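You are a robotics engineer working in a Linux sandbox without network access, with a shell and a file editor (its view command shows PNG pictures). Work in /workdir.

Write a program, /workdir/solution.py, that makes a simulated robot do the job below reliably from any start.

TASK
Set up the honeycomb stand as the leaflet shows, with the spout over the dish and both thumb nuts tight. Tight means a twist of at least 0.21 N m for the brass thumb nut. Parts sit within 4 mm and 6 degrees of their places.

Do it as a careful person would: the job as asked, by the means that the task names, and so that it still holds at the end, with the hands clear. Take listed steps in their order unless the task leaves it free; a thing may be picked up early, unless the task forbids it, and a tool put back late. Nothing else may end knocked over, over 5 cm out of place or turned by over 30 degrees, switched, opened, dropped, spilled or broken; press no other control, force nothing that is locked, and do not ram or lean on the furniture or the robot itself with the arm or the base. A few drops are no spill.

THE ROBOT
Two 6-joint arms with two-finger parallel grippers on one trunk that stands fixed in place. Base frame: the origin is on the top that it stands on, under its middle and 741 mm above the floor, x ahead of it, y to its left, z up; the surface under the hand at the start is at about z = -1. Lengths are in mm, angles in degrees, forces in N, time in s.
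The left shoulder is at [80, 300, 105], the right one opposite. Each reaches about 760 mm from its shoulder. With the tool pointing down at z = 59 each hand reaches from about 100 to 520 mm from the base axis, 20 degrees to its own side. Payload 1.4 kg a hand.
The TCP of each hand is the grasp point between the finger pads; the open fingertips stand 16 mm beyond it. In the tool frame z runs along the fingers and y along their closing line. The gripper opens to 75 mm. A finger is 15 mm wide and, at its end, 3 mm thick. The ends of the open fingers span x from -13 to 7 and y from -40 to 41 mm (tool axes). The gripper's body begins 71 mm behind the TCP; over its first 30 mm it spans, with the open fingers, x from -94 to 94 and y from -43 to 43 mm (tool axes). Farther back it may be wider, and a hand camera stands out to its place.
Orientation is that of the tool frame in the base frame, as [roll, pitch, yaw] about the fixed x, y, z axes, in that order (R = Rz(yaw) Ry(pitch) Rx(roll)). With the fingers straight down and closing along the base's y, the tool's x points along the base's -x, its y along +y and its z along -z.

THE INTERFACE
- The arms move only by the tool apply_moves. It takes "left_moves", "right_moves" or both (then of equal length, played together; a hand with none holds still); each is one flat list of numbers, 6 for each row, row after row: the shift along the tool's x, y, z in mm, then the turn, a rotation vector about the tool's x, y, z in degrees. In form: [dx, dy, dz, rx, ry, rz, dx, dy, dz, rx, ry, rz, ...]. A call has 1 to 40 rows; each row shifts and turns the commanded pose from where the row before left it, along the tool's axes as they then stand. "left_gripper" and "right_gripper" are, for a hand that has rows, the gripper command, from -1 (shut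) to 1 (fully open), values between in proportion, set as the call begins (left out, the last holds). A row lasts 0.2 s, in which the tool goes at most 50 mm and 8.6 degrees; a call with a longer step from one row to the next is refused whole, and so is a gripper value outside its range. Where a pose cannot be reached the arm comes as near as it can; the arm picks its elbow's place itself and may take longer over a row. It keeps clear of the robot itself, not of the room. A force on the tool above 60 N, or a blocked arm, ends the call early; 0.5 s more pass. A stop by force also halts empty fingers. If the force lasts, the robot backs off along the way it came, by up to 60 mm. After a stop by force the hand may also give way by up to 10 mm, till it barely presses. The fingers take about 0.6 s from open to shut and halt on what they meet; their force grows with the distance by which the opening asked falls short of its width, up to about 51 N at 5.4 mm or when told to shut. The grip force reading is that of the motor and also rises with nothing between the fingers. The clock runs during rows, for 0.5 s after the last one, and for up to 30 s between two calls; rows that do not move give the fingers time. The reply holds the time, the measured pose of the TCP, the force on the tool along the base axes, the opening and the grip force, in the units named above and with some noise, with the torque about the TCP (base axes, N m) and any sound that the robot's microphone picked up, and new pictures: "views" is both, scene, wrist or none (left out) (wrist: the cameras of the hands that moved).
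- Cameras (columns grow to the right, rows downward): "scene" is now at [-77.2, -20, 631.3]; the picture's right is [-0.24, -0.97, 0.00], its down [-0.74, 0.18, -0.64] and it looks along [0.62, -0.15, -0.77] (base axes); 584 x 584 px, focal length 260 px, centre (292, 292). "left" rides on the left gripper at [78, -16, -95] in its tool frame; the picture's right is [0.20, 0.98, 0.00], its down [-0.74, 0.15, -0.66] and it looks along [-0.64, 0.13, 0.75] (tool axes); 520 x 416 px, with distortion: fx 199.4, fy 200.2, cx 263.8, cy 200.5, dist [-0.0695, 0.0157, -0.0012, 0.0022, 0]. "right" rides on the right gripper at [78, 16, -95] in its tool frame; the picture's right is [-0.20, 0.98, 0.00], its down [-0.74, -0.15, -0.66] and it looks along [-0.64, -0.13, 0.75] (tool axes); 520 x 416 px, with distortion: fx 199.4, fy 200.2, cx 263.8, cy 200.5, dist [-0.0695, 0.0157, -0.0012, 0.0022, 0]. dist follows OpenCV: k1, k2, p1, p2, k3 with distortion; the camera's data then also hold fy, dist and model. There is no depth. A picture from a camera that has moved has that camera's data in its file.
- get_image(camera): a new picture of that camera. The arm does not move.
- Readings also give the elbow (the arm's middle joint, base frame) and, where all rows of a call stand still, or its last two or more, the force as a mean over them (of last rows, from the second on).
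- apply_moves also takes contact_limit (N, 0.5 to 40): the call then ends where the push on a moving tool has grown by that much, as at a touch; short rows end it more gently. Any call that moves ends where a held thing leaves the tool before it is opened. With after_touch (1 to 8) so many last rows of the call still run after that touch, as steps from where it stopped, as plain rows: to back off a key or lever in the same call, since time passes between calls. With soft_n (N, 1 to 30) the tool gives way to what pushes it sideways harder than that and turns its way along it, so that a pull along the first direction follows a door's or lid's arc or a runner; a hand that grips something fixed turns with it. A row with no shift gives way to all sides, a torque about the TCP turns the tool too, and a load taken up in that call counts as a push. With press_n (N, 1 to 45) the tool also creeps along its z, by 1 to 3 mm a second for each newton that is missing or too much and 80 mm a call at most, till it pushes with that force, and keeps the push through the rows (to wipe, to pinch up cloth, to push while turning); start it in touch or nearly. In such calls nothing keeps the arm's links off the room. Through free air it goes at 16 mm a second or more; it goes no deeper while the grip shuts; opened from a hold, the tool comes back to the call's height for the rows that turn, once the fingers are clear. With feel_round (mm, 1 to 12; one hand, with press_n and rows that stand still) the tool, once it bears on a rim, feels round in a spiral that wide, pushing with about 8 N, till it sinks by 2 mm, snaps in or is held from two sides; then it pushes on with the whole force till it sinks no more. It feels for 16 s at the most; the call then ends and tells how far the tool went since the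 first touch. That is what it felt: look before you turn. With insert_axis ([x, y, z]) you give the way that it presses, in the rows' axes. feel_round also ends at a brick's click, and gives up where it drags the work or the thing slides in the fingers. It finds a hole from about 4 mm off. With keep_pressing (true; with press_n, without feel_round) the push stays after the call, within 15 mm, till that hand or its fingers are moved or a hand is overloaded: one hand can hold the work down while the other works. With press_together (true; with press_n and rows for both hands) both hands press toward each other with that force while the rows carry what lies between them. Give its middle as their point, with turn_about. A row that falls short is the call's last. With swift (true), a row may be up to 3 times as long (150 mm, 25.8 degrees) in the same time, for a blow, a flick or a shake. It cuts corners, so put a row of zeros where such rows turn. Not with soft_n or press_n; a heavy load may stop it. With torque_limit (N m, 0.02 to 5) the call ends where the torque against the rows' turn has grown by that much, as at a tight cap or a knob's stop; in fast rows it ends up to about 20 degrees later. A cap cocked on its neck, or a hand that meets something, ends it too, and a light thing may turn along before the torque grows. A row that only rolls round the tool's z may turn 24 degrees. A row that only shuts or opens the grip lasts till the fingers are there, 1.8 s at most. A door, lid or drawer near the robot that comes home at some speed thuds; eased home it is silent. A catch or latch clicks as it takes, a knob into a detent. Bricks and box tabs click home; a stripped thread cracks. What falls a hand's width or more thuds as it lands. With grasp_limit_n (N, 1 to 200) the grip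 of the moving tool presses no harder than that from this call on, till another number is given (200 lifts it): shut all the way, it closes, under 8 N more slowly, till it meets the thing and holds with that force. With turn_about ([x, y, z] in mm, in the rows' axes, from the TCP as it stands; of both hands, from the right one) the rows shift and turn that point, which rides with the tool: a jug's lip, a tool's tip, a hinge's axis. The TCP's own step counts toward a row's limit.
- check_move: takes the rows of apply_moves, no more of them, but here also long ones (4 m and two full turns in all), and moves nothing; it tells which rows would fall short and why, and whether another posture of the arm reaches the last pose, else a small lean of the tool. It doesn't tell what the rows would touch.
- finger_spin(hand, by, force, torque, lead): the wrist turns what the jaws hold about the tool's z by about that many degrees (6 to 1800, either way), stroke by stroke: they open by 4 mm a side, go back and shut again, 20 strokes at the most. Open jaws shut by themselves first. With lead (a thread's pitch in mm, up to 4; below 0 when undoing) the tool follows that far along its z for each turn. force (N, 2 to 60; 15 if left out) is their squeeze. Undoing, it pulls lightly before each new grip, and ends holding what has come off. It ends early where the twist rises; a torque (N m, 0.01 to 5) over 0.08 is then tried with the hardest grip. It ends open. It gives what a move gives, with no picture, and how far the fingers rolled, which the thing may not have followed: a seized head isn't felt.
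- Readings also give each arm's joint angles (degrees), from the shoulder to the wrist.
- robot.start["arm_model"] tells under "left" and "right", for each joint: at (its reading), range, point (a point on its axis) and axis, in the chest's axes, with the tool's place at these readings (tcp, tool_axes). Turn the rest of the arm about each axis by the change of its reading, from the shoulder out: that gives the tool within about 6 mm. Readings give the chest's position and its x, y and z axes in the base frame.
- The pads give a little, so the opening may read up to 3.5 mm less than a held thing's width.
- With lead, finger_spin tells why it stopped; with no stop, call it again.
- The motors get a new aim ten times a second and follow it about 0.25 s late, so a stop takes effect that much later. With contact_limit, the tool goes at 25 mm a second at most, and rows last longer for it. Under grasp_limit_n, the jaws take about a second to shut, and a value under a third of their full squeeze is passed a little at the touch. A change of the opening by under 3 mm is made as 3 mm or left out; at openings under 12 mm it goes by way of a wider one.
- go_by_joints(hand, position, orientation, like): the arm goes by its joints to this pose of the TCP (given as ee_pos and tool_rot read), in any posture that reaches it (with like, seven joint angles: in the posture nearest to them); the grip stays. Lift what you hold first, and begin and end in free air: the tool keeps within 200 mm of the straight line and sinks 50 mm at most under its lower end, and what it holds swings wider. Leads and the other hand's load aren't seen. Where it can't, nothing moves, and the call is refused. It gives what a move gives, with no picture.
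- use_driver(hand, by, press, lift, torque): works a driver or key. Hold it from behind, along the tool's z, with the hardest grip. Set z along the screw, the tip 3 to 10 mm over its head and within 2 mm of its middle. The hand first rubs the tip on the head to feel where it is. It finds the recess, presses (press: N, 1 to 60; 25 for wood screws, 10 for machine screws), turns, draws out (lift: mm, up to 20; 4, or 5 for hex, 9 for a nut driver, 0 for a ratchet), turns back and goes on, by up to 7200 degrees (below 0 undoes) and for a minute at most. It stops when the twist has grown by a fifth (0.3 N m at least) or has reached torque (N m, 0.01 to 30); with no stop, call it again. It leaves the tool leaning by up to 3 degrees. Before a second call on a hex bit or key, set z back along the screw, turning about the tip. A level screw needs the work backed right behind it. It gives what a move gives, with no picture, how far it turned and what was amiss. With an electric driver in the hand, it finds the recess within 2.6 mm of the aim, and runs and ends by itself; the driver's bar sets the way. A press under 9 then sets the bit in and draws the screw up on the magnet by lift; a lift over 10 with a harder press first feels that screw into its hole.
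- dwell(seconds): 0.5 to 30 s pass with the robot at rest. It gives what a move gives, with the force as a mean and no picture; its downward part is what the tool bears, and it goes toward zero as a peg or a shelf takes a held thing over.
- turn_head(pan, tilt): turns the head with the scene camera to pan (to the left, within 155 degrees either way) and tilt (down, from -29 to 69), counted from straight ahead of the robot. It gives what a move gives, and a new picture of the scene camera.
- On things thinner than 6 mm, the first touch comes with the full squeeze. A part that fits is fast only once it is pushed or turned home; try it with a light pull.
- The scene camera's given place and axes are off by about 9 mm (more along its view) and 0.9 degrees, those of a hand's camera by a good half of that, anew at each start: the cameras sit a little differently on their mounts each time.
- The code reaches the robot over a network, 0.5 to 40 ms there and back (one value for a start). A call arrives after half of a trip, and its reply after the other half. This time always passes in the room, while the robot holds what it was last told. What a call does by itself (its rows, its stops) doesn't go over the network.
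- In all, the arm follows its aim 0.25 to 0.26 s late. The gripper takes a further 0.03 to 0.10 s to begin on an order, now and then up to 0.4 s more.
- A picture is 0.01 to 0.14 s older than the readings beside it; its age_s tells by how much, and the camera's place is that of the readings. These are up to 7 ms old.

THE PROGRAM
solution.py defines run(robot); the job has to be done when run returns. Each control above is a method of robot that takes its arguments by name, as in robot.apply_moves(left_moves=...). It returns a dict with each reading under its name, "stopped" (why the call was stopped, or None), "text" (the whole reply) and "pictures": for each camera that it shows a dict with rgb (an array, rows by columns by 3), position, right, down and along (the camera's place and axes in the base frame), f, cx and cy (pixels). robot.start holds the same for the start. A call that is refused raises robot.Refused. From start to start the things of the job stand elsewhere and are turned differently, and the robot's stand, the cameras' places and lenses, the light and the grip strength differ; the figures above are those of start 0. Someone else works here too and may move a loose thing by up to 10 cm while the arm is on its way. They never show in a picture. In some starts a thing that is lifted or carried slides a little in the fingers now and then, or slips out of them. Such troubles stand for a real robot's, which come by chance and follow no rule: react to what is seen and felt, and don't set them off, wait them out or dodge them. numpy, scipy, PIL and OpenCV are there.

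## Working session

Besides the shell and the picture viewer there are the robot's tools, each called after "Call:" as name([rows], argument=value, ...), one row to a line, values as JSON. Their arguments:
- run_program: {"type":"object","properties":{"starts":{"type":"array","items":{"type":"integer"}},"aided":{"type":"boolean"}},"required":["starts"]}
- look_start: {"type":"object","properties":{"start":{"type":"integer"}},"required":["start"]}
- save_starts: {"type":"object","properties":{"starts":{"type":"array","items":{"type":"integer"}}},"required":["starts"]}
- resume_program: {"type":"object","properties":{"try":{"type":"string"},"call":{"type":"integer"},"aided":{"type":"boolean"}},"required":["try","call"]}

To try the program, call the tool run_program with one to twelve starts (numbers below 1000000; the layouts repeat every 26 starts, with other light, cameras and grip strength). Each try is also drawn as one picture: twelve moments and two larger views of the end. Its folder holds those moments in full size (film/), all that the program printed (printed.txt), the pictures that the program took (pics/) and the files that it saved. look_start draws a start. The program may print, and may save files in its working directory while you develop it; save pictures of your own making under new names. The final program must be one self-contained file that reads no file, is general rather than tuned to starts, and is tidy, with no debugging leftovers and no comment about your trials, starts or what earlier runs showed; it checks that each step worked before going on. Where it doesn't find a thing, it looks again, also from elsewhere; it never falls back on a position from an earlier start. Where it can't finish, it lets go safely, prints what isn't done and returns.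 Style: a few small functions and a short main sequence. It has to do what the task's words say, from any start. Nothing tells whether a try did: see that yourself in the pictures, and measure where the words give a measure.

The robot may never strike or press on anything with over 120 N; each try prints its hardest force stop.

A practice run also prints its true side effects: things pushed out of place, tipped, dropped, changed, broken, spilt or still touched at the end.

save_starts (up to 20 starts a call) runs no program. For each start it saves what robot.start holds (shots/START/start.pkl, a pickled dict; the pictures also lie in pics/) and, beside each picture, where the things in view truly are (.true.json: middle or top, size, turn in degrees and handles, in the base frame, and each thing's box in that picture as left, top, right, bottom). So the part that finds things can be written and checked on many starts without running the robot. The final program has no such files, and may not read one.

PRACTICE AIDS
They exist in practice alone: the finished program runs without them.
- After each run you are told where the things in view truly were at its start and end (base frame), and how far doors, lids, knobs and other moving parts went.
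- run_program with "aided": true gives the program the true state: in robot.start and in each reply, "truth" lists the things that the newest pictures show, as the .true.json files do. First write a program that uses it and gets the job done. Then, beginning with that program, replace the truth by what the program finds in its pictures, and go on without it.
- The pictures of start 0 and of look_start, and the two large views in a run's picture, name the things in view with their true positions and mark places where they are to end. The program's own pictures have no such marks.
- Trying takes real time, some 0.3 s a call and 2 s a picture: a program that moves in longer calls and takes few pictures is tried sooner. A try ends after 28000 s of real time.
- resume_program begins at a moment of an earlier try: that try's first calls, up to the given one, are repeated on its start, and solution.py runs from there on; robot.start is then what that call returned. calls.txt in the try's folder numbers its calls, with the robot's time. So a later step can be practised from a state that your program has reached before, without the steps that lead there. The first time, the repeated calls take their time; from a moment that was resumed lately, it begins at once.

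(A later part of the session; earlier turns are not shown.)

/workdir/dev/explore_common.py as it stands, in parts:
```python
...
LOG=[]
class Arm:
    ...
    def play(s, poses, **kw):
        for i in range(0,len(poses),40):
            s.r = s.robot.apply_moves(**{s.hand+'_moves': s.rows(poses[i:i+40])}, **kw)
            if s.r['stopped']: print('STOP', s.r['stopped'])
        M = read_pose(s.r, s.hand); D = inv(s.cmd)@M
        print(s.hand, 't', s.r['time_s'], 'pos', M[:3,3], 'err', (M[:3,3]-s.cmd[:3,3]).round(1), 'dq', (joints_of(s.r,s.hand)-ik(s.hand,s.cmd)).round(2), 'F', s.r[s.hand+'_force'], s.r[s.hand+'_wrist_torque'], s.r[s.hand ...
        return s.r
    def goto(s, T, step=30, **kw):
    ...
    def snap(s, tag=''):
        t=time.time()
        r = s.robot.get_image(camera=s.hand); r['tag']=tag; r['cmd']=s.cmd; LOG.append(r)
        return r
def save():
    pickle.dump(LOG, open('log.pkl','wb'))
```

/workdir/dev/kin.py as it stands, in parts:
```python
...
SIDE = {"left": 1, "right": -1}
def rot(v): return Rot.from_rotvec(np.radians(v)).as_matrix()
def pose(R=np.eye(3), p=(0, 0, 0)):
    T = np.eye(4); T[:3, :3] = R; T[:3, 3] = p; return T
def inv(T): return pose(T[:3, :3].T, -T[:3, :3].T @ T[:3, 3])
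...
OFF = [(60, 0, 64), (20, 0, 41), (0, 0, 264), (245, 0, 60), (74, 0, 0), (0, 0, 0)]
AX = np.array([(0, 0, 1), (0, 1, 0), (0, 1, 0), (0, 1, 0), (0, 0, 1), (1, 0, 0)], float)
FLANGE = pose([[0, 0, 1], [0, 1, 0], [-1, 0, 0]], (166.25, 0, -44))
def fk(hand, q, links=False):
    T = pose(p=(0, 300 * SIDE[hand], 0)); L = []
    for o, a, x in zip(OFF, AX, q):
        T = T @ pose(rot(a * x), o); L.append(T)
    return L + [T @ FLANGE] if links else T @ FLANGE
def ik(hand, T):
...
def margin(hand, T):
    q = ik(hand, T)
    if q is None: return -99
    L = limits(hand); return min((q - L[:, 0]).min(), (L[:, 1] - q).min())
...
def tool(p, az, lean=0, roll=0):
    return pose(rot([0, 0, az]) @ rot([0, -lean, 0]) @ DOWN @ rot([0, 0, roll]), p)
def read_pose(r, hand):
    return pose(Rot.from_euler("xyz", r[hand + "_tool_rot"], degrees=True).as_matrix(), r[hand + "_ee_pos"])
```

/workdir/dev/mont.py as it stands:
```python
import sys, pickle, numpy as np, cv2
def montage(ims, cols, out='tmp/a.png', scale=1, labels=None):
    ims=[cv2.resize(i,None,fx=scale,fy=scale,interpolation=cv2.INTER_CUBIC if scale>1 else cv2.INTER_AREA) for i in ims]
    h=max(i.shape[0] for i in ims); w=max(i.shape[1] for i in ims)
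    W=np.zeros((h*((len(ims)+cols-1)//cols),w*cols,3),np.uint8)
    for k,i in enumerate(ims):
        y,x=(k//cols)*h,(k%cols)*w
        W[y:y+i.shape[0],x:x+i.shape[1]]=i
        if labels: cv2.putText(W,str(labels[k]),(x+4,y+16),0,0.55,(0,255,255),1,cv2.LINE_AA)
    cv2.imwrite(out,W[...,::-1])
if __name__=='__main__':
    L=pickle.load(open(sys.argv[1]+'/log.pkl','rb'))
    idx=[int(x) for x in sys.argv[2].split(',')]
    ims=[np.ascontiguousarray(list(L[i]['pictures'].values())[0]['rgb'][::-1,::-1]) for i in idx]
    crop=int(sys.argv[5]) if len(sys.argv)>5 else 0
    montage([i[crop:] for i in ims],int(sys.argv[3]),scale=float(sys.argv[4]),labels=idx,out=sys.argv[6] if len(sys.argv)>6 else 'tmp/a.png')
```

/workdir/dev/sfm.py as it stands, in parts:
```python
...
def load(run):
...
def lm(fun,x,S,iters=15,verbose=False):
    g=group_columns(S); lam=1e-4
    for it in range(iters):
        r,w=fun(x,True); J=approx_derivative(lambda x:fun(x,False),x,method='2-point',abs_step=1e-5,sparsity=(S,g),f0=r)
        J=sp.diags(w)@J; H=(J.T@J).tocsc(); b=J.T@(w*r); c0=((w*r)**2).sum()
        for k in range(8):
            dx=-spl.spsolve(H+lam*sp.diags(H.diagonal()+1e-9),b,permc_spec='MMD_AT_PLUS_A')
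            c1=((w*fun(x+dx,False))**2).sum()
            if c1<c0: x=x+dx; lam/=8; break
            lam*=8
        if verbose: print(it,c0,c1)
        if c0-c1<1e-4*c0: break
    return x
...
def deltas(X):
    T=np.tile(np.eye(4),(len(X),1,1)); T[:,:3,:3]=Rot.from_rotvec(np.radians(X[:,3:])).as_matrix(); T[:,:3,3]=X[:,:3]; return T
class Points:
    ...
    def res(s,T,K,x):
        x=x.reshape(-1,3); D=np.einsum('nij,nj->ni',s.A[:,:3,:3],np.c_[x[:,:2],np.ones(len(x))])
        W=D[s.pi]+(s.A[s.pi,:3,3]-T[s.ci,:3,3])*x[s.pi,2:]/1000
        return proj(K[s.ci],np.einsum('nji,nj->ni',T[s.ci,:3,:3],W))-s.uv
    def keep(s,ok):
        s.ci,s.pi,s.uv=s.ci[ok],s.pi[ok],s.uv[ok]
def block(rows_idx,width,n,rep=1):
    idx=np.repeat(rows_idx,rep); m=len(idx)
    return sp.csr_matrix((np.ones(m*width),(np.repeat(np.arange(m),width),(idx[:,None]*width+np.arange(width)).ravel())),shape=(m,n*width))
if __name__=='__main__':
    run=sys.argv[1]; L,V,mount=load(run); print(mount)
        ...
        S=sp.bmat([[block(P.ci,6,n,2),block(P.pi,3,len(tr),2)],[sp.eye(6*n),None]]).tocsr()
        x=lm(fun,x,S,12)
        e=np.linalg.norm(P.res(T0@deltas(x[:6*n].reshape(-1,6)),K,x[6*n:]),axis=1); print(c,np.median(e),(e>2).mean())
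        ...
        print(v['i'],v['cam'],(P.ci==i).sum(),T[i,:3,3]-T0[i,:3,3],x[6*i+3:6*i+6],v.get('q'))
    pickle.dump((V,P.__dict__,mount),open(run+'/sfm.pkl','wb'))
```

```bash
cd /workdir; export OMP_NUM_THREADS=1; (python3 dev/sfm.py runs/005_start7 > tmp/s7.txt &  python3 dev/sfm.py runs/005_start9 > tmp/s9.txt; wait; python3 dev/sfm.py runs/005_start14 > tmp/s14.txt); sed -n 8,70p tmp/s9.txt; python3 dev/mont.py runs/005_start9 51,52,53,54,55,56,58,59,62,57,61,64 4 0.95 0
```

```text
2927 18658
10 0.41375339371209474 0.08216314717547432
3 0.32081993825376404 0.061582163147175475
1 0.2686160793635479 0.06608425340336585
0.5 0.22465777737002873 0.07160467359845643
0 scene 156 [ 15.22  -3.7  -12.07] [-0.68  0.03  0.35] None
0 right 85 [-0.97 -5.91 -6.15] [-1.77  3.16  0.83] [  0.38  26.68 -17.71  83.13   0.32   0.48]
0 left 43 [-2.79 -1.81 -1.87] [-0.22 -0.39 -0.39] [ -0.41  26.06 -16.69  82.03  -0.31  -0.41]
1 right 283 [-1.67 -1.    0.79] [ 2.31  2.45 -0.  ] [-29.45  -8.82  17.84  23.41  -1.63  95.98]
2 right 281 [-0.89  1.64 -0.72] [1.97 2.45 0.21] [-29.72  -9.16  17.99  23.3   -2.17  96.42]
3 right 142 [-10.71  -8.47   3.66] [2.15 3.09 0.44] [  1.92 -20.82   6.66  65.56  11.92  83.8 ]
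4 right 89 [-4.88 -7.93  5.65] [0.83 3.18 1.27] [ 9.3  -9.49 25.43 43.62  1.33 51.07]
5 right 142 [-2.85  1.12 12.18] [-2.5   0.97  0.11] [ 33.03 -24.81  24.61  14.16 -13.45 -36.23]
6 right 6 [-0.57 -1.61 -0.19] [-2.54  2.14  0.7 ] [ 19.24 -15.96 -14.16   0.97 -26.03 -15.91]
7 right 75 [-0.    1.66  8.13] [-1.12  2.75  0.94] [-38.88 -14.35 -23.42  25.86 -20.94  14.97]
8 right 95 [-0.48  0.37  4.02] [-2.06 -0.44 -0.31] [ 18.7    9.34 -42.12  41.12 -31.24 -73.36]
9 right 292 [-0.69 -0.2   0.07] [2.34 2.24 0.41] [-31.2    1.79 -29.39  71.54 -12.22  94.58]
10 right 189 [ 2.72 -0.38 -1.27] [-1.7   0.86  1.86] [ 24.61   5.25 -30.87  76.65 -52.77 -38.99]
11 right 181 [ 2.23  0.25 -0.89] [-1.91  1.05  1.78] [ 24.97   5.7  -31.08  77.16 -53.35 -39.39]
12 right 257 [-8.38 -5.77  2.8 ] [-0.6   3.92 -0.68] [-37.5  -11.89   0.54  32.99  32.42  20.45]
13 right 146 [-4.03  0.05  2.85] [2.33 1.72 0.96] [-46.92 -15.12  10.54  48.25 -36.88  89.8 ]
14 right 228 [ 3.5  -4.14  0.4 ] [-2.12 -0.18 -0.92] [-34.84  10.77 -37.41  61.3  -24.64 -72.8 ]
15 right 231 [ 2.36 -1.56  4.25] [-2.5   0.78 -0.44] [-38.44  -0.8  -41.84  51.27 -25.98 -47.54]
16 right 100 [0.61 0.82 7.42] [-1.62 -0.29 -2.67] [-21.64 -22.02  16.45  55.22  11.73 -93.  ]
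17 right 113 [ 2.68  0.11 -5.2 ] [-2.03 -0.95 -1.79] [-28.37   2.63  -7.95  75.28 -19.96 -95.9 ]
18 right 192 [ 4.74 -3.02 -0.87] [-2.23 -0.27 -1.92] [-36.81   1.3  -19.65  74.63  -9.09 -84.09]
19 right 172 [ 0.26 -8.49  2.67] [-0.91  2.71  1.07] [-22.65  13.75  -0.19  42.77  -8.18  14.74]
20 right 169 [ 1.45 -6.8   2.77] [-0.78  2.96  1.07] [-22.12  13.99   1.01  41.9   -8.07  15.35]
21 right 129 [ 1.68 -1.09  3.92] [-1.53 -0.81 -0.68] [-14.22 -25.36   7.88   3.69 -46.67 -83.75]
22 right 311 [-3.17 -3.72  4.81] [-1.44  2.98  0.39] [-30.49 -10.9   -5.    43.86  -2.19   7.62]
23 right 88 [ 0.98 -6.45 -5.23] [-2.78  1.41 -0.39] [-29.    31.75 -24.51  77.27   1.57 -39.26]
24 right 136 [ 1.19 -1.21  3.88] [-1.91 -0.22 -2.26] [-32.51   9.22 -16.38  53.19  -0.28 -92.64]
25 right 299 [-0.5  -8.91  1.92] [0.06 3.05 1.15] [-33.87   5.75 -10.67  53.61 -12.74  34.85]
26 left 211 [ 4.88 -1.25 -3.47] [ 0.54 -0.18 -2.2 ] [-29.45  -2.37  -0.92  36.63 -41.41  92.85]
27 left 199 [ 3.87  0.79 -2.5 ] [ 0.39 -0.31 -2.21] [-29.59  -1.69  -0.44  35.86 -41.77  93.19]
28 left 99 [-5.52 -1.    0.65] [-0.72 -1.26 -0.48] [ 31.08   7.11 -25.23  24.61  49.07  91.99]
29 left 293 [-3.54  0.11 -5.61] [ 1.23  1.32 -0.13] [-23.84   1.66  -2.03  13.43 -24.52 -15.93]
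30 left 210 [-0.4  -6.25 -7.46] [-0.29  1.12  1.13] [-39.26   1.45 -36.84  46.83   7.39 -73.57]
31 left 93 [ 0.2   0.82 -0.45] [ 0.66 -0.1  -1.98] [ 39.     3.31 -25.8    1.5  -23.18  55.76]
32 left 135 [ 1.55 -4.04 -4.07] [-0.93  1.58  0.56] [-41.46  -4.87 -27.34  63.52 -15.77 -82.42]
33 left 102 [-1.69 -6.11 -7.44] [ 0.55 -1.   -0.37] [ 28.91  10.08 -30.06   8.76  44.35  50.24]
34 left 101 [-3.1  -6.8  -2.18] [-0.03  1.25  0.56] [  1.65 -19.27  -3.77  46.65   0.14 -58.99]
35 left 205 [-2.34 -3.16 -0.36] [ 0.45 -1.   -1.15] [-15.19 -22.79   7.56  31.9    6.72  80.9 ]
36 left 222 [-2.09 -4.33 -0.65] [ 0.3  -1.09 -1.1 ] [-15.24 -23.17   8.11  31.38   6.71  81.25]
37 left 149 [-0.57 -6.12 -0.82] [-0.08 -1.4  -0.62] [-28.08   9.69 -41.33  43.56  31.68  99.36]
38 left 273 [-3.56  0.27 -0.16] [ 1.46 -0.3  -0.2 ] [-36.34   8.84 -18.26  46.44  11.36  28.05]
39 left 51 [ -2.21 -13.02  -1.05] [-0.15 -0.14  0.65] [ -6.78  -8.04 -19.59  84.16  49.8  -82.84]
40 left 143 [ 6.01  6.13 -8.97] [ 0.33  0.1  -2.26] [-18.29  27.58 -47.16   3.02 -50.03  73.25]
41 left 60 [ 1.97 -3.25 -9.07] [ 0.39 -1.05 -0.38] [-19.79   1.6  -35.69   6.62  40.24  73.2 ]
42 left 74 [ -2.44   1.57 -10.43] [0.04 1.52 0.14] [ 29.94  -2.84 -20.14   9.72  -5.86 -78.03]
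43 left 53 [-3.81 -4.84 -2.97] [ 0.06 -1.22 -1.61] [ 46.94  36.98 -49.43  40.29   9.39  77.05]
44 left 137 [-5.81 -7.18 -3.46] [ 1.12 -0.39 -0.43] [ 10.65 -12.54  12.38  11.55  18.8   30.88]
45 left 154 [-6.53 -7.39 -3.61] [ 1.06 -0.55 -0.5 ] [ 10.47 -13.13  12.8   11.36  18.93  30.59]
46 left 84 [-0.04 -3.34 -2.21] [ 1.38 -0.23 -1.37] [-45.37 -20.92  -3.2   20.81 -23.8   47.64]
47 left 105 [ -3.28 -10.29  -4.33] [ 0.24 -1.19 -0.15] [  4.13  22.77 -40.19  11.37  52.    63.71]
48 left 133 [-4.91 -8.25 -5.58] [ 0.65 -0.76  0.38] [ -4.44  18.42 -41.32  24.21  49.91  31.27]
49 left 238 [ 1.4  -2.09 -4.51] [ 0.07 -0.23 -2.06] [  3.06 -24.7    3.86  21.57 -31.4   86.07]
50 left 63 [-2.58 -9.2  -3.31] [0.67 0.43 0.43] [ 11.65   5.64 -44.46  31.42  39.67 -39.26]
51 left 633 [ 0.27  0.19 -0.01] [ 0.89  0.84 -1.47] [ -2.43   7.24 -30.53  85.64 -55.6   57.56]
52 left 616 [0.26 0.27 0.01] [ 0.9   0.84 -1.47] [ -2.43   7.24 -30.53  85.64 -55.6   57.56]
53 left 661 [0.22 0.24 0.01] [ 0.9   0.84 -1.47] [ -2.43   7.24 -30.53  85.64 -55.6   57.56]
54 left 621 [0.28 0.16 0.  ] [ 0.89  0.84 -1.47] [ -2.43   7.24 -30.53  85.63 -55.6   57.55]
55 left 632 [0.29 0.17 0.03] [ 0.89  0.84 -1.48] [ -2.43   7.24 -30.53  85.64 -55.6   57.56]
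```

View /workdir/tmp/a.png

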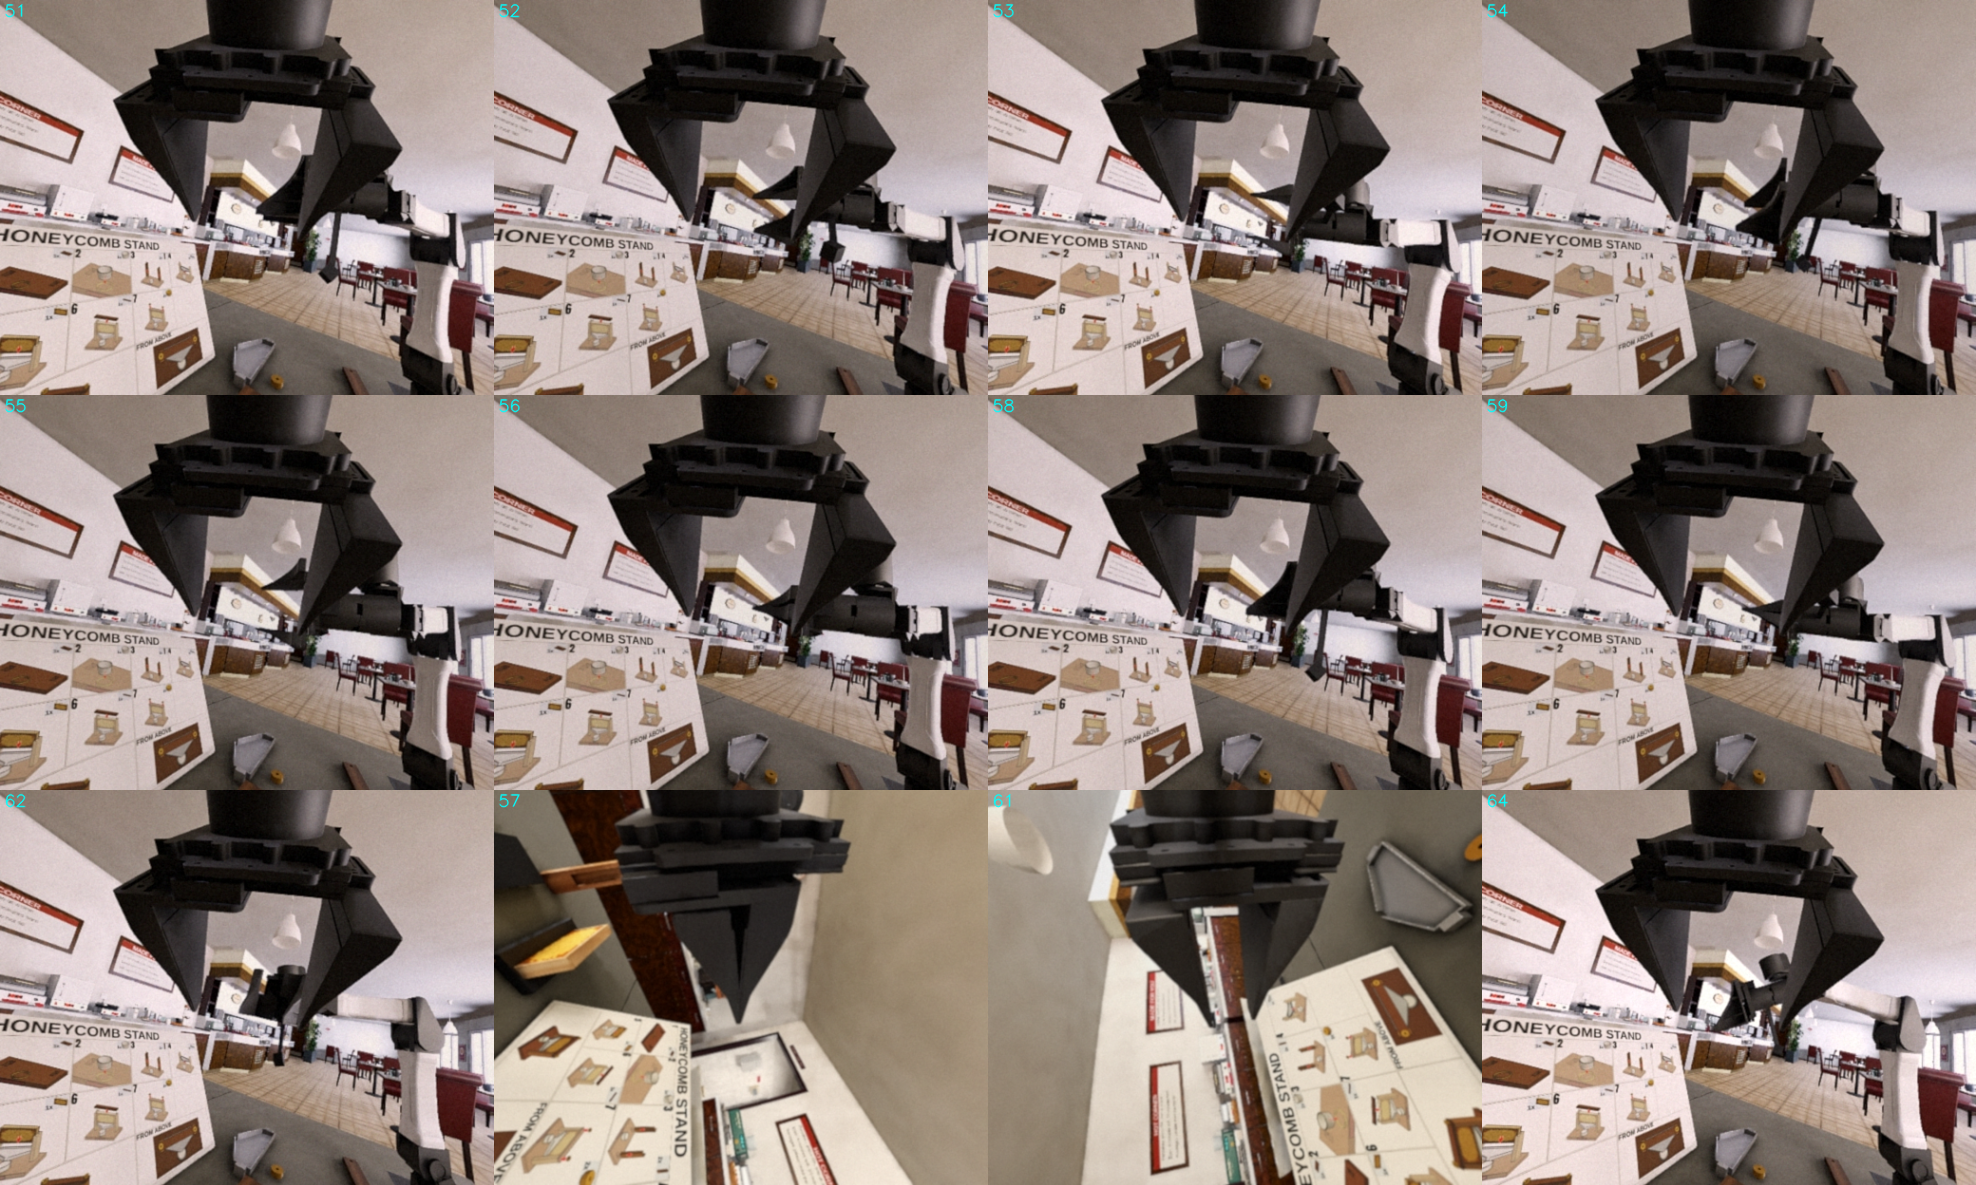

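```bash
cd /workdir; cat > dev/fitmodel.py <<'E'
from sfm import *
COM=[(0,0,20),(0,0,132),(120,0,55),(50,0,20),(30,0,0),(85,0,-10)]; MASS=[0.1,1.24,0.85,0.46,0.35,0.5]
def gravity(h,q):
    Ls=fk(h,q,True); C=[(T@np.r_[c,1])[:3] for T,c in zip(Ls,COM)]
    return np.array([sum(np.cross(C[j]-Ls[i][:3,3],[0,0,-9.81e-3*MASS[j]])@(Ls[i][:3,:3]@AX[i]) for j in range(i,6)) for i in range(6)])
def fkv(side,Q):
    T=np.tile(np.eye(4),(len(Q),1,1)); T[:,1,3]=300*side
    for i in range(6):
        S=np.tile(np.eye(4),(len(Q),1,1)); S[:,:3,:3]=Rot.from_rotvec(np.radians(Q[:,i:i+1]*AX[i])).as_matrix(); S[:,:3,3]=OFF[i]; T=T@S
    return T@FLANGE
if __name__=='__main__':
    run=sys.argv[1]; V,Pd,mount=pickle.load(open(run+'/sfm.pkl','rb')); P=Points.__new__(Points); P.__dict__=Pd
    n=len(V); hand=np.array([{'left':0,'right':1,'scene':2}[v['cam']] for v in V])
    P.keep(hand[P.ci]<2); hand[hand==2]=0
    for h in SIDE:
        M=[inv(read_pose(v['r']['read'],h))@v['T'] for v in V if v['cam']==h and 'read' in v['r']]
        mount[h]=pose(Rot.from_matrix([m[:3,:3] for m in M]).mean().as_matrix(),np.mean([m[:3,3] for m in M],0)); print(h,mount[h][:3,3],np.std([m[:3,3] for m in M],0),Rot.from_matrix(mount[h][:3,:3]).as_euler('xyz',True))
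    for v in V:
        if v['cam']!='scene': v['q']=ik(v['cam'],v['T']@inv(mount[v['cam']]))
    Q=np.array([v.get('q',np.zeros(6)) for v in V]); G=np.array([gravity('left',q) for q in Q]); M=np.array([mount['left'],mount['right']])
    K0=np.array([v['K'] for v in V]); NP=24
    for slack in (0.01,0.3):
        sg=np.r_[np.tile([2,2,2,3,3,3, 1,1,1,1,1,1, 6,6,6,1,1,1, 3,3,3,3,.01,.01],2),np.full(6*n,slack)]; m=len(sg)
        def cams(x):
            A=x[:2*NP].reshape(2,NP)[hand]
            K=K0.copy(); K[:,:6]+=A[:,18:24]
            return fkv(1-2*hand,Q+A[:,:6]+A[:,6:12]*G+x[2*NP:m].reshape(-1,6))@M[hand]@deltas(A[:,12:18]),K
        x=np.r_[np.zeros(m),P.x.ravel()]
        for c in (4,1,0.4):
            def fun(x,ww):
                e=P.res(*cams(x),x[m:]); r=np.r_[e.ravel(),x[:m]/sg]
                return (r,np.r_[np.repeat(1/np.sqrt(c*c+(e**2).sum(1)),2),np.ones(m)]) if ww else r
            S=sp.vstack([sp.hstack([block(hand[P.ci],NP,2,2),block(P.ci,6,n,2),block(P.pi,3,len(P.x),2)]),sp.eye(m,len(x))]).tocsr()
            x=lm(fun,x,S,8)
        e=np.linalg.norm(P.res(*cams(x),x[m:]),axis=1); print('slack',slack,'median',np.median(e),(e>1).mean())
        for k in (0,1): print(x[:2*NP].reshape(2,4,6)[k])
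    B=x[2*NP:m].reshape(-1,6); print('rms',np.sqrt((B**2).mean(0)))
    if len(sys.argv)>2:
      for i,v in enumerate(V):
        if v['r'].get('tag') in('cal','back') and (P.ci==i).sum()>100: print(v['i'],v['cam'][0],v['r']['tag'],B[i],np.sign(Q[i]-Q[i-1]).astype(int),G[i][1:])
E
export OMP_NUM_THREADS=1; python3 dev/fitmodel.py runs/005_start7 > tmp/s7.txt &  python3 dev/fitmodel.py runs/005_start9 v; wait; cat tmp/s7.txt; python3 dev/fitmodel.py runs/005_start14
```

```text
left [ 76.71 -15.05 -95.16] [0.14 0.17 0.13] [-41.07  -0.04  78.3 ]
right [ 76.39  16.35 -94.54] [0.13 0.14 0.23] [-41.04  -0.02 101.72]
slack 0.01 median 0.22576935278421031 0.14939005317485143
[[-0.1   0.06  0.    0.08  0.23  0.13]
 [ 0.    0.02  0.02  0.49  0.63  0.59]
 [ 0.34  0.71  0.8  -0.18  0.44 -0.74]
 [-0.67 -0.38  0.09 -0.87 -0.    0.  ]]
[[-0.25 -1.57  0.79 -2.83  1.99 -1.19]
 [ 0.    0.07  0.04  0.02  0.67 -1.11]
 [-2.13  7.36  1.55  0.23  0.44 -0.31]
 [-0.7  -0.77 -0.69 -0.31 -0.    0.  ]]
slack 0.3 median 0.18023487387976728 0.06756334063184236
[[-0.05  0.04  0.01  0.03  0.2   0.  ]
 [ 0.    0.01  0.01  0.16  0.13  0.07]
 [ 0.14  0.3   0.26  0.03  0.51 -0.97]
 [-0.2   0.02 -0.37 -0.81 -0.    0.  ]]
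[[-0.09 -1.17  0.03 -1.7   1.74 -1.4 ]
 [ 0.   -0.05  0.04 -0.19  0.97  0.33]
 [-1.29  5.65  1.33  0.36  0.39 -0.29]
 [ 0.11  0.13 -0.41 -0.38  0.    0.  ]]
rms [0.25 0.19 0.25 0.24 0.27 0.25]
1 r cal [-0.04 -0.07 -0.07  0.1   0.06 -0.08] [-1 -1  1 -1 -1  1] [ 4.39  5.49  1.2  -0.02 -0.04]
2 r back [-0.06 -0.08  0.08 -0.08 -0.26  0.07] [-1 -1  1 -1 -1  1] [ 4.35  5.49  1.21 -0.02 -0.04]
3 r cal [-0.22 -0.15  0.09 -0.14 -0.13  0.01] [ 1 -1 -1  1  1 -1] [ 2.07  4.62  0.9  -0.12 -0.03]
5 r cal [ 0.35  0.28 -0.75  0.66 -0.25  0.11] [ 1 -1 -1 -1 -1 -1] [2.44 5.46 1.31 0.04 0.03]
9 r cal [ 0.11 -0.06 -0.04 -0.06 -0.12  0.03] [-1 -1  1  1  1  1] [ 4.38  4.15  1.05  0.04 -0.04]
10 r cal [-0.21 -0.03  0.17 -0.11  0.07  0.09] [ 1  1 -1  1 -1 -1] [4.62 3.96 0.75 0.34 0.04]
11 r back [ 0.13  0.03  0.14 -0.04 -0.01  0.13] [ 1  1 -1  1 -1 -1] [4.67 3.96 0.74 0.34 0.04]
12 r cal [ 0.09 -0.21 -0.03  0.15  0.03 -0.01] [-1 -1  1 -1  1  1] [ 3.54  5.02  1.2  -0.11 -0.03]
13 r cal [ 0.05 -0.25 -0.19 -0.12 -0.01 -0.18] [-1 -1  1  1 -1  1] [ 3.16  5.03  0.99  0.19 -0.04]
14 r cal [-0.12  0.11  0.02 -0.07  0.02  0.15] [ 1  1 -1  1  1 -1] [5.61 4.27 1.11 0.15 0.04]
15 r cal [ 0.12  0.05 -0.05 -0.15  0.13 -0.1 ] [-1 -1 -1 -1 -1  1] [3.4  3.51 1.29 0.04 0.04]
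17 r cal [-0.07 -0.08 -0.08 -0.13  0.11  0.08] [-1  1 -1  1 -1 -1] [4.88 4.56 0.54 0.21 0.02]
18 r cal [-0.03  0.11  0.03 -0.31  0.12  0.06] [-1 -1 -1 -1  1  1] [4.53 4.37 0.82 0.11 0.03]
19 r cal [-0.3  -0.12  0.09  0.06  0.09  0.06] [ 1  1  1 -1  1  1] [ 6.82  5.11  0.79  0.05 -0.  ]
20 r back [-0.03 -0.08  0.03  0.12  0.13  0.11] [ 1  1  1 -1  1  1] [ 6.85  5.1   0.78  0.05 -0.  ]
21 r cal [-0.06 -0.11 -0.24 -0.24  0.19 -0.32] [ 1 -1  1 -1 -1 -1] [ 1.62  4.7   1.11 -0.1   0.05]
22 r cal [ 0.12 -0.07 -0.09  0.01 -0.02 -0.04] [-1  1 -1  1  1  1] [ 3.52  4.88  1.22  0.01 -0.  ]
24 r cal [-0.08  0.05  0.06  0.03  0.2   0.06] [-1 -1  1 -1 -1 -1] [6.12 4.98 1.01 0.04 0.03]
25 r cal [-0.18  0.26 -0.11 -0.26  0.27 -0.12] [-1 -1  1  1 -1  1] [ 5.69  4.96  0.93  0.07 -0.01]
26 l cal [-0.12  0.34 -0.02  0.15  0.42  0.35] [ 1 -1  1 -1 -1  1] [ 4.89  5.18  1.11  0.17 -0.04]
27 l back [-0.1   0.26  0.15  0.15  0.23  0.51] [-1  1  1 -1 -1  1] [ 4.99  5.21  1.1   0.17 -0.04]
29 l cal [-0.36 -0.37  0.61  0.25  0.65  0.43] [-1 -1  1 -1 -1 -1] [5.64 5.43 1.29 0.05 0.02]
30 l cal [-0.8   0.06  0.35  0.14  1.05  0.64] [-1 -1 -1  1  1 -1] [ 4.22  4.02  1.35 -0.    0.05]
32 l cal [ 0.02  0.51 -0.23  0.34  0.57  0.88] [-1 -1 -1  1  1 -1] [3.44 4.03 1.18 0.1  0.04]
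33 l cal [-0.09  0.45  0.52  0.41 -0.02 -0.38] [ 1  1 -1 -1  1  1] [ 5.9   4.64  1.15  0.08 -0.03]
34 l cal [-0.3   0.2   0.08  0.2   0.4   0.09] [-1 -1  1  1 -1 -1] [2.25 4.61 1.27 0.02 0.04]
35 l cal [-0.62 -0.23  0.2   0.48  0.53  0.06] [-1 -1  1 -1  1  1] [ 2.22  5.01  1.32 -0.03 -0.05]
36 l back [-0.86 -0.27  0.3   0.4   0.62  0.1 ] [-1 -1  1 -1 -1  1] [ 2.18  5.01  1.32 -0.03 -0.05]
37 l cal [-0.56 -0.25  0.27  0.56  0.53  0.28] [-1  1 -1  1  1  1] [ 5.35  4.15  1.25 -0.06 -0.05]
38 l cal [-0.4   0.05 -0.33  0.78  0.54  0.37] [-1 -1  1  1 -1 -1] [ 6.11  5.    1.1  -0.08 -0.02]
40 l cal [ 0.21  0.13  0.17  0.13 -0.2   0.28] [-1  1 -1 -1 -1  1] [ 7.98  4.64  1.14 -0.1  -0.05]
44 l cal [-0.14  0.29  0.21  0.18 -0.   -0.05] [-1 -1  1 -1  1 -1] [ 3.9   5.46  1.31 -0.04 -0.03]
45 l back [-0.16  0.08  0.4   0.19 -0.17  0.01] [-1 -1  1 -1  1 -1] [ 3.83  5.45  1.31 -0.04 -0.03]
47 l cal [-0.29  0.06  0.41  0.56  0.06 -0.05] [ 1  1 -1 -1  1  1] [ 7.5   4.71  1.11  0.05 -0.04]
48 l cal [-0.04  0.23  0.22  0.25  0.13  0.34] [-1 -1 -1  1 -1 -1] [ 6.79  4.5   1.16 -0.01 -0.03]
49 l cal [-0.22 -0.26  0.8  -0.27  0.07 -0.2 ] [ 1 -1  1 -1 -1  1] [ 1.75  4.76  1.31  0.   -0.05]
left [ 76.76 -15.16 -95.16] [0.14 0.12 0.14] [-41.06  -0.03  78.33]
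right [ 76.42  16.36 -94.47] [0.18 0.18 0.11] [-41.05  -0.01 101.75]
slack 0.01 median 0.16314502348616172 0.2010996650445554
[[ 0.03 -0.03 -0.02 -0.04 -0.14  0.01]
 [ 0.   -0.   -0.01 -0.14  0.67  7.73]
 [-0.14 -0.31 -0.12 -0.04 -0.35  1.82]
 [ 1.35  0.4   0.03 -2.82  0.   -0.  ]]
[[ 0.12  0.43  0.52 -0.41  0.78  3.25]
 [ 0.    0.06  0.04  0.34  2.18  0.47]
 [ 5.79  2.24  2.82  0.22 -0.88  1.73]
 [ 0.59  0.74 -0.52 -0.95 -0.    0.  ]]
slack 0.3 median 0.13363531528940106 0.06123996713644694
[[ 0.04 -0.04 -0.01 -0.04 -0.03  0.09]
 [ 0.   -0.01 -0.   -0.07  0.24  1.38]
 [-0.02 -0.36 -0.13 -0.97 -0.78  1.49]
 [ 0.14 -0.08 -0.56 -0.93  0.   -0.  ]]
[[-0.05  0.17  0.16  0.22  0.4   2.38]
 [ 0.    0.04  0.04  0.28  1.4   0.45]
 [-0.25  1.27  0.22  0.01 -1.17  2.11]
 [-0.01 -0.01 -1.08 -0.37 -0.    0.  ]]
rms [0.35 0.31 0.53 0.47 0.45 0.67]
left [ 76.67 -15.06 -95.23] [0.19 0.22 0.15] [-41.02  -0.    78.22]
right [ 76.35  16.35 -94.55] [0.16 0.16 0.15] [-41.02   0.01 101.61]
slack 0.01 median 0.1973649035438291 0.0933249193661478
[[ 1.17 -0.02 -0.32 -0.6  -2.86 -0.39]
 [ 0.    0.06  0.09  0.04  1.12  0.82]
 [-1.55 -0.56 -0.01  0.4  -0.3   0.83]
 [ 0.26 -0.01 -0.   -0.64 -0.    0.  ]]
[[ 0.98  0.23 -0.62 -1.01 -1.78 -0.43]
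 [ 0.    0.06  0.08  0.24  1.09  0.26]
 [ 1.49  2.92 -3.35  0.27  0.66  0.29]
 [-0.13 -0.35 -0.49 -0.54 -0.    0.  ]]
slack 0.3 median 0.1688724874242683 0.055952881783761045
[[ 0.79  0.02 -0.08 -0.26 -2.59 -0.23]
 [ 0.    0.02  0.02 -0.18  0.63  0.45]
 [-1.09 -0.59 -0.3   0.3  -0.33  0.8 ]
 [-0.14 -0.22 -0.63 -0.39 -0.    0.  ]]
[[ 0.82  0.19 -0.42 -0.77 -1.76 -0.38]
 [ 0.    0.07  0.02  0.1   0.84  0.19]
 [ 2.26  3.82 -4.26  0.17  0.63  0.37]
 [-0.22 -0.3  -0.46 -0.45 -0.   -0.  ]]
rms [0.14 0.14 0.11 0.12 0.13 0.14]
```

```bash
cd /workdir; export OMP_NUM_THREADS=1; python3 - <<'E'
import re
s=open('dev/fitmodel.py').read()
s=s.replace("P.keep(hand[P.ci]<2);","P.keep((hand[P.ci]<2)&np.array([v['r'].get('tag') in('cal','back','shut') or v['i']==51 for v in V])[P.ci]); P.keep(np.bincount(P.pi)[P.pi]>=3); u,P.pi=np.unique(P.pi,return_inverse=True); P.A,P.x=P.A[u],P.x[u];")
s=s.replace("for c in (4,1,0.4):","for c in (20,2,0.4):").replace("lm(fun,x,S,8)","lm(fun,x,S,12)")
open('dev/fitmodel.py','w').write(s)
s=open('dev/sfm.py').read()
s=s.replace("lam=1e-4","lam=1e-7")
open('dev/sfm.py','w').write(s)
E
python3 dev/fitmodel.py runs/005_start7 > tmp/s7.txt &  python3 dev/fitmodel.py runs/005_start9; wait; cat tmp/s7.txt; python3 dev/fitmodel.py runs/005_start14 v
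```

```text
left [ 76.71 -15.05 -95.16] [0.14 0.17 0.13] [-41.07  -0.04  78.3 ]
right [ 76.39  16.35 -94.54] [0.13 0.14 0.23] [-41.04  -0.02 101.72]
slack 0.01 median 0.3434824886654271 0.16327057002837245
[[ 1.49 -0.23 -0.66  1.15  0.37 -0.38]
 [ 0.    0.06  0.16  0.15  0.92  0.8 ]
 [ 2.36  1.93 -4.98 -0.08 -0.05 -0.27]
 [-0.14 -0.24 -0.28 -0.96  0.   -0.  ]]
[[ 1.19  0.14 -1.13 -2.75  2.07 -1.68]
 [ 0.    0.05  0.11  0.28  1.25 -0.03]
 [-1.73  3.91  3.61  0.35  0.19  0.08]
 [-0.17 -0.25 -0.49 -0.22 -0.    0.  ]]
slack 0.3 median 0.22965420996915137 0.08563322156306423
[[ 1.03  0.23  0.07  0.45  0.38 -0.35]
 [ 0.    0.02  0.07  0.23  0.98  0.24]
 [ 1.85  2.08 -5.24 -0.14 -0.15 -0.31]
 [ 0.18  0.07 -0.43 -0.58  0.    0.  ]]
[[ 0.78 -0.19 -0.59 -2.66  2.08 -1.66]
 [ 0.    0.04  0.07  0.36  0.85  0.52]
 [-1.06  3.18  3.25  0.39  0.25  0.08]
 [ 0.15  0.15 -0.47 -0.44 -0.    0.  ]]
rms [0.1  0.07 0.05 0.09 0.12 0.18]
left [ 76.76 -15.16 -95.16] [0.14 0.12 0.14] [-41.06  -0.03  78.33]
right [ 76.42  16.36 -94.47] [0.18 0.18 0.11] [-41.05  -0.01 101.75]
slack 0.01 median 0.2604312643649157 0.08503711420757912
[[-0.9   0.61 -0.66 -3.02 -0.86  1.45]
 [ 0.    0.06  0.05  0.21  1.09  0.54]
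 [ 3.45 -2.37  4.99 -0.35  0.04 -0.03]
 [-0.02 -0.2  -0.51 -0.37 -0.    0.  ]]
[[-1.74  0.16 -0.01 -0.92  0.73  4.59]
 [ 0.    0.06  0.08  0.28  1.11 -0.33]
 [ 1.48  2.41  2.99 -0.04  0.07  0.64]
 [-0.07 -0.15 -0.5  -0.2  -0.    0.  ]]
slack 0.3 median 0.20128723098004336 0.06185701263185311
[[-0.81  0.83 -0.34 -2.99 -0.89  1.48]
 [ 0.    0.03 -0.05  0.12  0.93  0.15]
 [ 3.02 -2.3   4.58 -0.3   0.01 -0.02]
 [-0.02 -0.05 -0.51 -0.48 -0.    0.  ]]
[[-1.7   0.55 -0.11 -1.09  0.87  4.58]
 [ 0.    0.    0.1   0.2   0.88  0.04]
 [ 1.5   1.96  3.18 -0.03  0.04  0.61]
 [-0.02 -0.03 -0.53 -0.49 -0.    0.  ]]
rms [0.07 0.07 0.06 0.05 0.07 0.08]
left [ 76.67 -15.06 -95.23] [0.19 0.22 0.15] [-41.02  -0.    78.22]
right [ 76.35  16.35 -94.55] [0.16 0.16 0.15] [-41.02   0.01 101.61]
slack 0.01 median 0.31610401902239216 0.11309192200557103
[[ 1.15  0.06  0.37 -1.48 -2.75  0.25]
 [ 0.    0.06  0.09  0.16  1.02  1.04]
 [-2.59 -1.53  1.31  0.39  0.02  0.26]
 [-0.21 -0.22 -0.45 -0.51  0.    0.  ]]
[[ 0.88  0.57 -0.44 -1.63 -1.72 -0.55]
 [ 0.    0.06  0.1   0.27  1.09  0.3 ]
 [ 1.41  1.96 -3.57  0.27  0.62  0.34]
 [-0.08 -0.22 -0.5  -0.46 -0.    0.  ]]
slack 0.3 median 0.22775475846919704 0.07688022284122563
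[[ 0.83  0.39  0.   -1.53 -2.77  0.3 ]
 [ 0.    0.05  0.09  0.18  0.77  0.41]
 [-2.91 -1.38  0.91  0.39 -0.03  0.25]
 [-0.13 -0.19 -0.62 -0.31  0.    0.  ]]
[[ 0.66  0.62 -0.31 -1.24 -1.76 -0.46]
 [ 0.    0.04  0.03  0.17  0.77  0.36]
 [ 1.82  2.71 -4.59  0.25  0.64  0.34]
 [-0.1  -0.15 -0.47 -0.53 -0.   -0.  ]]
rms [0.09 0.05 0.05 0.06 0.06 0.11]
1 r cal [-0.09 -0.04  0.11 -0.03  0.18 -0.17] [-1 -1  1 -1 -1  1] [ 4.37  5.48  1.2  -0.02 -0.04]
2 r back [-0.17  0.12 -0.06 -0.04  0.   -0.04] [ 1 -1  1 -1 -1  1] [ 4.31  5.49  1.2  -0.02 -0.04]
3 r cal [-0.12 -0.06  0.04  0.02 -0.04  0.03] [ 1 -1 -1  1  1 -1] [ 2.14  4.61  0.89 -0.13 -0.03]
5 r cal [ 0.02  0.01 -0.08  0.07 -0.05  0.15] [ 1 -1 -1 -1 -1 -1] [2.46 5.46 1.32 0.03 0.03]
9 r cal [ 0.2   0.07  0.05 -0.08 -0.11 -0.01] [-1 -1  1  1  1  1] [ 4.35  4.16  1.05  0.04 -0.04]
10 r cal [-0.14  0.04  0.01 -0.05  0.09  0.17] [ 1  1 -1  1 -1 -1] [4.65 3.95 0.75 0.34 0.04]
11 r back [ 0.09 -0.01  0.09 -0.12  0.09  0.07] [ 1 -1  1  1 -1 -1] [4.64 3.95 0.75 0.34 0.04]
12 r cal [ 0.03  0.01 -0.01  0.07 -0.03 -0.18] [-1 -1  1 -1  1  1] [ 3.55  4.99  1.2  -0.11 -0.02]
13 r cal [ 0.11 -0.02  0.02 -0.05 -0.01 -0.05] [-1 -1  1  1 -1  1] [ 3.2   5.03  0.99  0.19 -0.04]
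14 r cal [-0.12  0.06 -0.05 -0.05 -0.02 -0.01] [ 1  1 -1  1  1 -1] [5.58 4.29 1.11 0.15 0.04]
15 r cal [ 0.08 -0.06 -0.02 -0.02  0.03 -0.16] [-1 -1 -1 -1 -1  1] [3.41 3.49 1.29 0.04 0.04]
17 r cal [ 0.09  0.   -0.01 -0.05  0.03 -0.01] [-1  1 -1  1 -1 -1] [4.94 4.56 0.54 0.21 0.02]
18 r cal [ 0.11 -0.03 -0.    0.   -0.02 -0.06] [-1 -1 -1 -1  1  1] [4.54 4.36 0.82 0.11 0.03]
19 r cal [-0.1  -0.04  0.12 -0.04  0.    0.03] [ 1  1  1 -1  1  1] [ 6.77  5.11  0.79  0.05 -0.  ]
20 r back [ 0.13 -0.11  0.12  0.05  0.03  0.05] [ 1  1  1 -1  1  1] [ 6.9   5.1   0.77  0.05 -0.  ]
21 r cal [-0.14 -0.02 -0.07 -0.11 -0.07 -0.12] [ 1 -1  1 -1 -1 -1] [ 1.66  4.68  1.11 -0.1   0.05]
22 r cal [ 0.11  0.02 -0.03  0.02 -0.1  -0.08] [-1  1 -1  1  1  1] [ 3.54  4.86  1.22  0.01 -0.  ]
24 r cal [ 0.15  0.05 -0.1   0.07  0.02  0.01] [-1 -1  1 -1 -1 -1] [6.15 4.96 1.01 0.04 0.03]
25 r cal [ 0.13  0.08  0.02 -0.07 -0.02  0.03] [-1 -1  1 -1 -1  1] [ 5.7   4.96  0.93  0.07 -0.01]
26 l cal [ 0.06  0.11 -0.02 -0.03  0.19  0.05] [ 1 -1  1 -1 -1  1] [ 4.94  5.18  1.11  0.17 -0.04]
27 l back [-0.1  -0.01  0.08  0.06  0.05  0.18] [-1  1  1 -1 -1  1] [ 5.02  5.19  1.1   0.17 -0.04]
29 l cal [ 0.14 -0.14  0.01  0.14  0.03  0.22] [-1 -1  1 -1 -1 -1] [5.6  5.42 1.29 0.05 0.02]
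30 l cal [-0.03  0.03 -0.02  0.05  0.05  0.2 ] [-1 -1 -1  1  1 -1] [ 4.16  4.    1.35 -0.01  0.05]
35 l cal [ 0.07 -0.02 -0.05 -0.01  0.01  0.01] [-1 -1  1 -1  1  1] [ 2.2   5.01  1.32 -0.03 -0.05]
36 l back [-0.14 -0.03 -0.04 -0.02  0.03  0.02] [ 1 -1  1 -1 -1  1] [ 2.18  5.03  1.32 -0.03 -0.05]
37 l cal [ 0.04  0.02 -0.02 -0.1   0.03  0.11] [-1  1 -1  1  1  1] [ 5.41  4.11  1.25 -0.07 -0.05]
38 l cal [ 0.11 -0.07  0.02  0.02  0.11  0.15] [-1 -1  1  1 -1 -1] [ 6.11  5.    1.1  -0.08 -0.02]
40 l cal [-0.07  0.06  0.05  0.02  0.02  0.08] [-1  1 -1 -1 -1  1] [ 8.03  4.64  1.15 -0.1  -0.05]
45 l back [-0.12 -0.1   0.03 -0.06 -0.   -0.13] [-1 -1  1 -1  1 -1] [ 3.87  5.46  1.31 -0.04 -0.03]
49 l cal [-0.14  0.03 -0.02 -0.04 -0.03 -0.12] [ 1 -1  1 -1 -1  1] [ 1.78  4.75  1.31  0.   -0.05]
```

```bash
cd /workdir; cat >> dev/explore_common.py <<'E'
import sys
sys.stdout=open('out.txt','w',buffering=1)
MOUNT={'left':pose(Rot.from_euler('xyz',[-41.05,0,78.3],True).as_matrix(),[76.7,-15.1,-95.2]),'right':pose(Rot.from_euler('xyz',[-41.05,0,101.7],True).as_matrix(),[76.4,16.35,-94.5])}
HS=np.array([(-3,s*40,10,10) for s in(1,-1)]+[(-10,s*45,-15,20) for s in(1,-1)]+[(x,s*45,-55,32) for s in(1,-1) for x in(-10,-45,-75)]+[(-44,0,-105,42),(-44,0,-160,48),(30,0,-105,18),(82,0,-102,38)],float)
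def spheres(h,q):
    Ls=fk(h,q,True); S=[np.c_[HS[:,:3]@Ls[6][:3,:3].T+Ls[6][:3,3],HS[:,3]]]
    for k,pts in ((1,[(0,0,z,45) for z in (60,110,160,210,264)]),(2,[(x,0,60,42) for x in (30,80,130,190,245)]),(3,[(74,0,70,42)])):
        p=np.array(pts,float); S.append(np.c_[p[:,:3]@Ls[k][:3,:3].T+Ls[k][:3,3],p[:,3]])
    return np.vstack(S)
def clear(h,q,boxes,other):
    S=spheres(h,q); d=(S[:,2]-S[:,3]).min()
    for T,hs in boxes:
        d=min(d,(np.linalg.norm(np.maximum(np.abs((S[:,:3]-T[:3,3])@T[:3,:3])-hs,0),axis=1)-S[:,3]).min())
    O=np.vstack([other,S[14:18],[(70,300*SIDE[h],60,70)],[(-10-z*0.2,0,z,55) for z in range(0,600,50)]])
    return min(d,(np.linalg.norm(S[:14,None,:3]-O[:,:3],axis=2)-S[:14,3:]-O[:,3]).min())
def boxes_of(truth):
    B=[]
    for t in truth:
        T=pose(rot([0,0,t['yaw']]),t['centre'])
        if 'leaflet' in t['name']: B.append((T@pose(rot([-25,0,0]),(0,-25,0)),np.array([210,12,150])))
        else: B.append((T,np.array(t['size'])/2))
    return B
rng=np.random.default_rng(0)
def travel(a,q1,boxes,other,m=10):
    q0=ik(a.hand,a.cmd)
    free=lambda p,q: all(clear(a.hand,p+(q-p)*t,boxes,other)>m for t in np.linspace(0,1,int(np.abs(q-p).max()/3)+3)[1:])
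    if not free(q0,q1):
        for k in range(3000):
            v=(q0+q1)/2+rng.normal(0,1,6)*[20,15,15,25,20,30]-[0,15,15,0,0,0]
            if margin(a.hand,fk(a.hand,v))>3 and np.allclose(ik(a.hand,fk(a.hand,v)),v,atol=0.1) and clear(a.hand,v,boxes,other)>30 and free(q0,v) and free(q1,v): a.goto(fk(a.hand,v),45); break
        else: print('no path'); return False
    a.goto(fk(a.hand,q1),45); a.play([a.cmd]); return True
def look(a,target,dist,az,el,boxes,other,tag):
    best=None
    for k in range(2500):
        A,E=np.radians(az+rng.normal()*20),np.radians(el+rng.normal()*8); D=dist*rng.uniform(1,1.8)
        u=np.array([np.cos(A)*np.cos(E),np.sin(A)*np.cos(E),-np.sin(E)])
        ray=np.array([rng.uniform(-.6,.6),rng.uniform(-.65,-.45),1]); ray/=np.linalg.norm(ray)
        R=rot(u*rng.uniform(0,360))@Rot.align_vectors([u],[ray])[0].as_matrix()
        T=pose(R,np.array(target)-D*u)@inv(MOUNT[a.hand])
        c=abs(np.degrees(A)-az)/25+abs(np.degrees(E)-el)/15+3*D/dist
        if (best is None or c<best[0]) and margin(a.hand,T)>3 and abs(ik(a.hand,T)[4])<75 and clear(a.hand,ik(a.hand,T),boxes,other)>14: best=(c,T)
    if best is None: print('no view',tag); return
    if travel(a,ik(a.hand,best[1]),boxes,other): a.snap(tag)['read']=a.r
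E
cat dev/kin.py dev/explore_common.py > solution.py; cat >> solution.py <<'E'
def run(robot):
    LOG.append(robot.start); B=boxes_of(robot.start['truth'])
    L, R = Arm(robot,'left'), Arm(robot,'right')
    for a in (L,R):
        a.goto(tool((400,297*SIDE[a.hand],200),0,18)); a.goto(tool((380,297*SIDE[a.hand],320),0,45))
    oth=lambda a: spheres(a.hand,ik(a.hand,a.cmd))
    for az,el in ((60,60),(20,35),(90,20)): look(L,(408,451,190),70,az,el,B,oth(R),'posttop')
    for az,el in ((90,15),(45,20),(10,20)): look(L,(408,451,60),130,az,el,B,oth(R),'postfoot')
    for az,el in ((-110,60),(-120,25),(-70,20),(-30,30)): look(L,(182,78,190),70,az,el,B,oth(R),'posttop')
    for az,el in ((-120,35),(-80,30)): look(L,(182,78,60),110,az,el,B,oth(R),'postfoot')
    for az,el in ((-10,30),(-60,20),(60,20)): look(L,(510,250,90),90,az,el,B,oth(R),'frame')
    for az,el in ((-10,75),(-80,60)): look(L,(405,145,28),110,az,el,B,oth(R),'slot')
    travel(L,ik('left',tool((380,297,320),0,45)),B,oth(R))
    for az,el in ((10,75),(80,60),(0,40)): look(R,(380,-78,28),90,az,el,B,oth(L),'slot')
    for az,el in ((60,25),(40,70)): look(R,(330,40,30),100,az,el,B,oth(L),'ring')
    for az,el in ((110,15),(100,65)): look(R,(142,-21,17),90,az,el,B,oth(L),'dish')
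    for az,el in ((90,70),(150,25)): look(R,(170,-140,12),90,az,el,B,oth(L),'bar')
    look(R,(200,-362,12),90,-80,70,B,oth(L),'bar')
    for az,el in ((20,20),(0,75)): look(R,(377,-198,12),70,az,el,B,oth(L),'nut')
    for az,el in ((80,20),(10,25),(110,45),(60,75)): look(R,(450,-350,12),80,az,el,B,oth(L),'gutter')
    look(R,(462,-250,12),170,0,70,B,oth(L),'gutter')
    travel(R,ik('right',tool((430,-110,130),25,25)),B,oth(L))
    look(L,(400,-125,190),260,-65,15,B,oth(R),'hand')
    for roll in (45,90,-45,-90):
        R.goto(fk('right',np.r_[ik('right',R.cmd)[:5],roll])); R.play([R.cmd]); L.snap('hand')['read']=R.r
    R.play([R.cmd]*5,right_gripper=-1); L.snap('hand')['read']=R.r
    R.goto(fk('right',np.r_[ik('right',R.cmd)[:5],0])); R.play([R.cmd]); L.snap('hand')['read']=R.r
    look(L,(120,-280,200),450,-95,15,B,oth(R),'arm')
    look(L,(0,0,200),300,-130,15,B,oth(R),'pole')
    look(R,(70,300,130),400,115,20,B,oth(L),'arm')
    travel(R,ik('right',tool((470,-130,190),25,45)),B,oth(L))
    for g in (-1,-0.5,0,0.5,1):
        R.play([R.cmd]*5,right_gripper=g); R.snap('own')['read']=R.r
    r=robot.get_image(camera='scene'); r['read']=R.r; LOG.append(r)
    save()
E
```

```text
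(no output)
```

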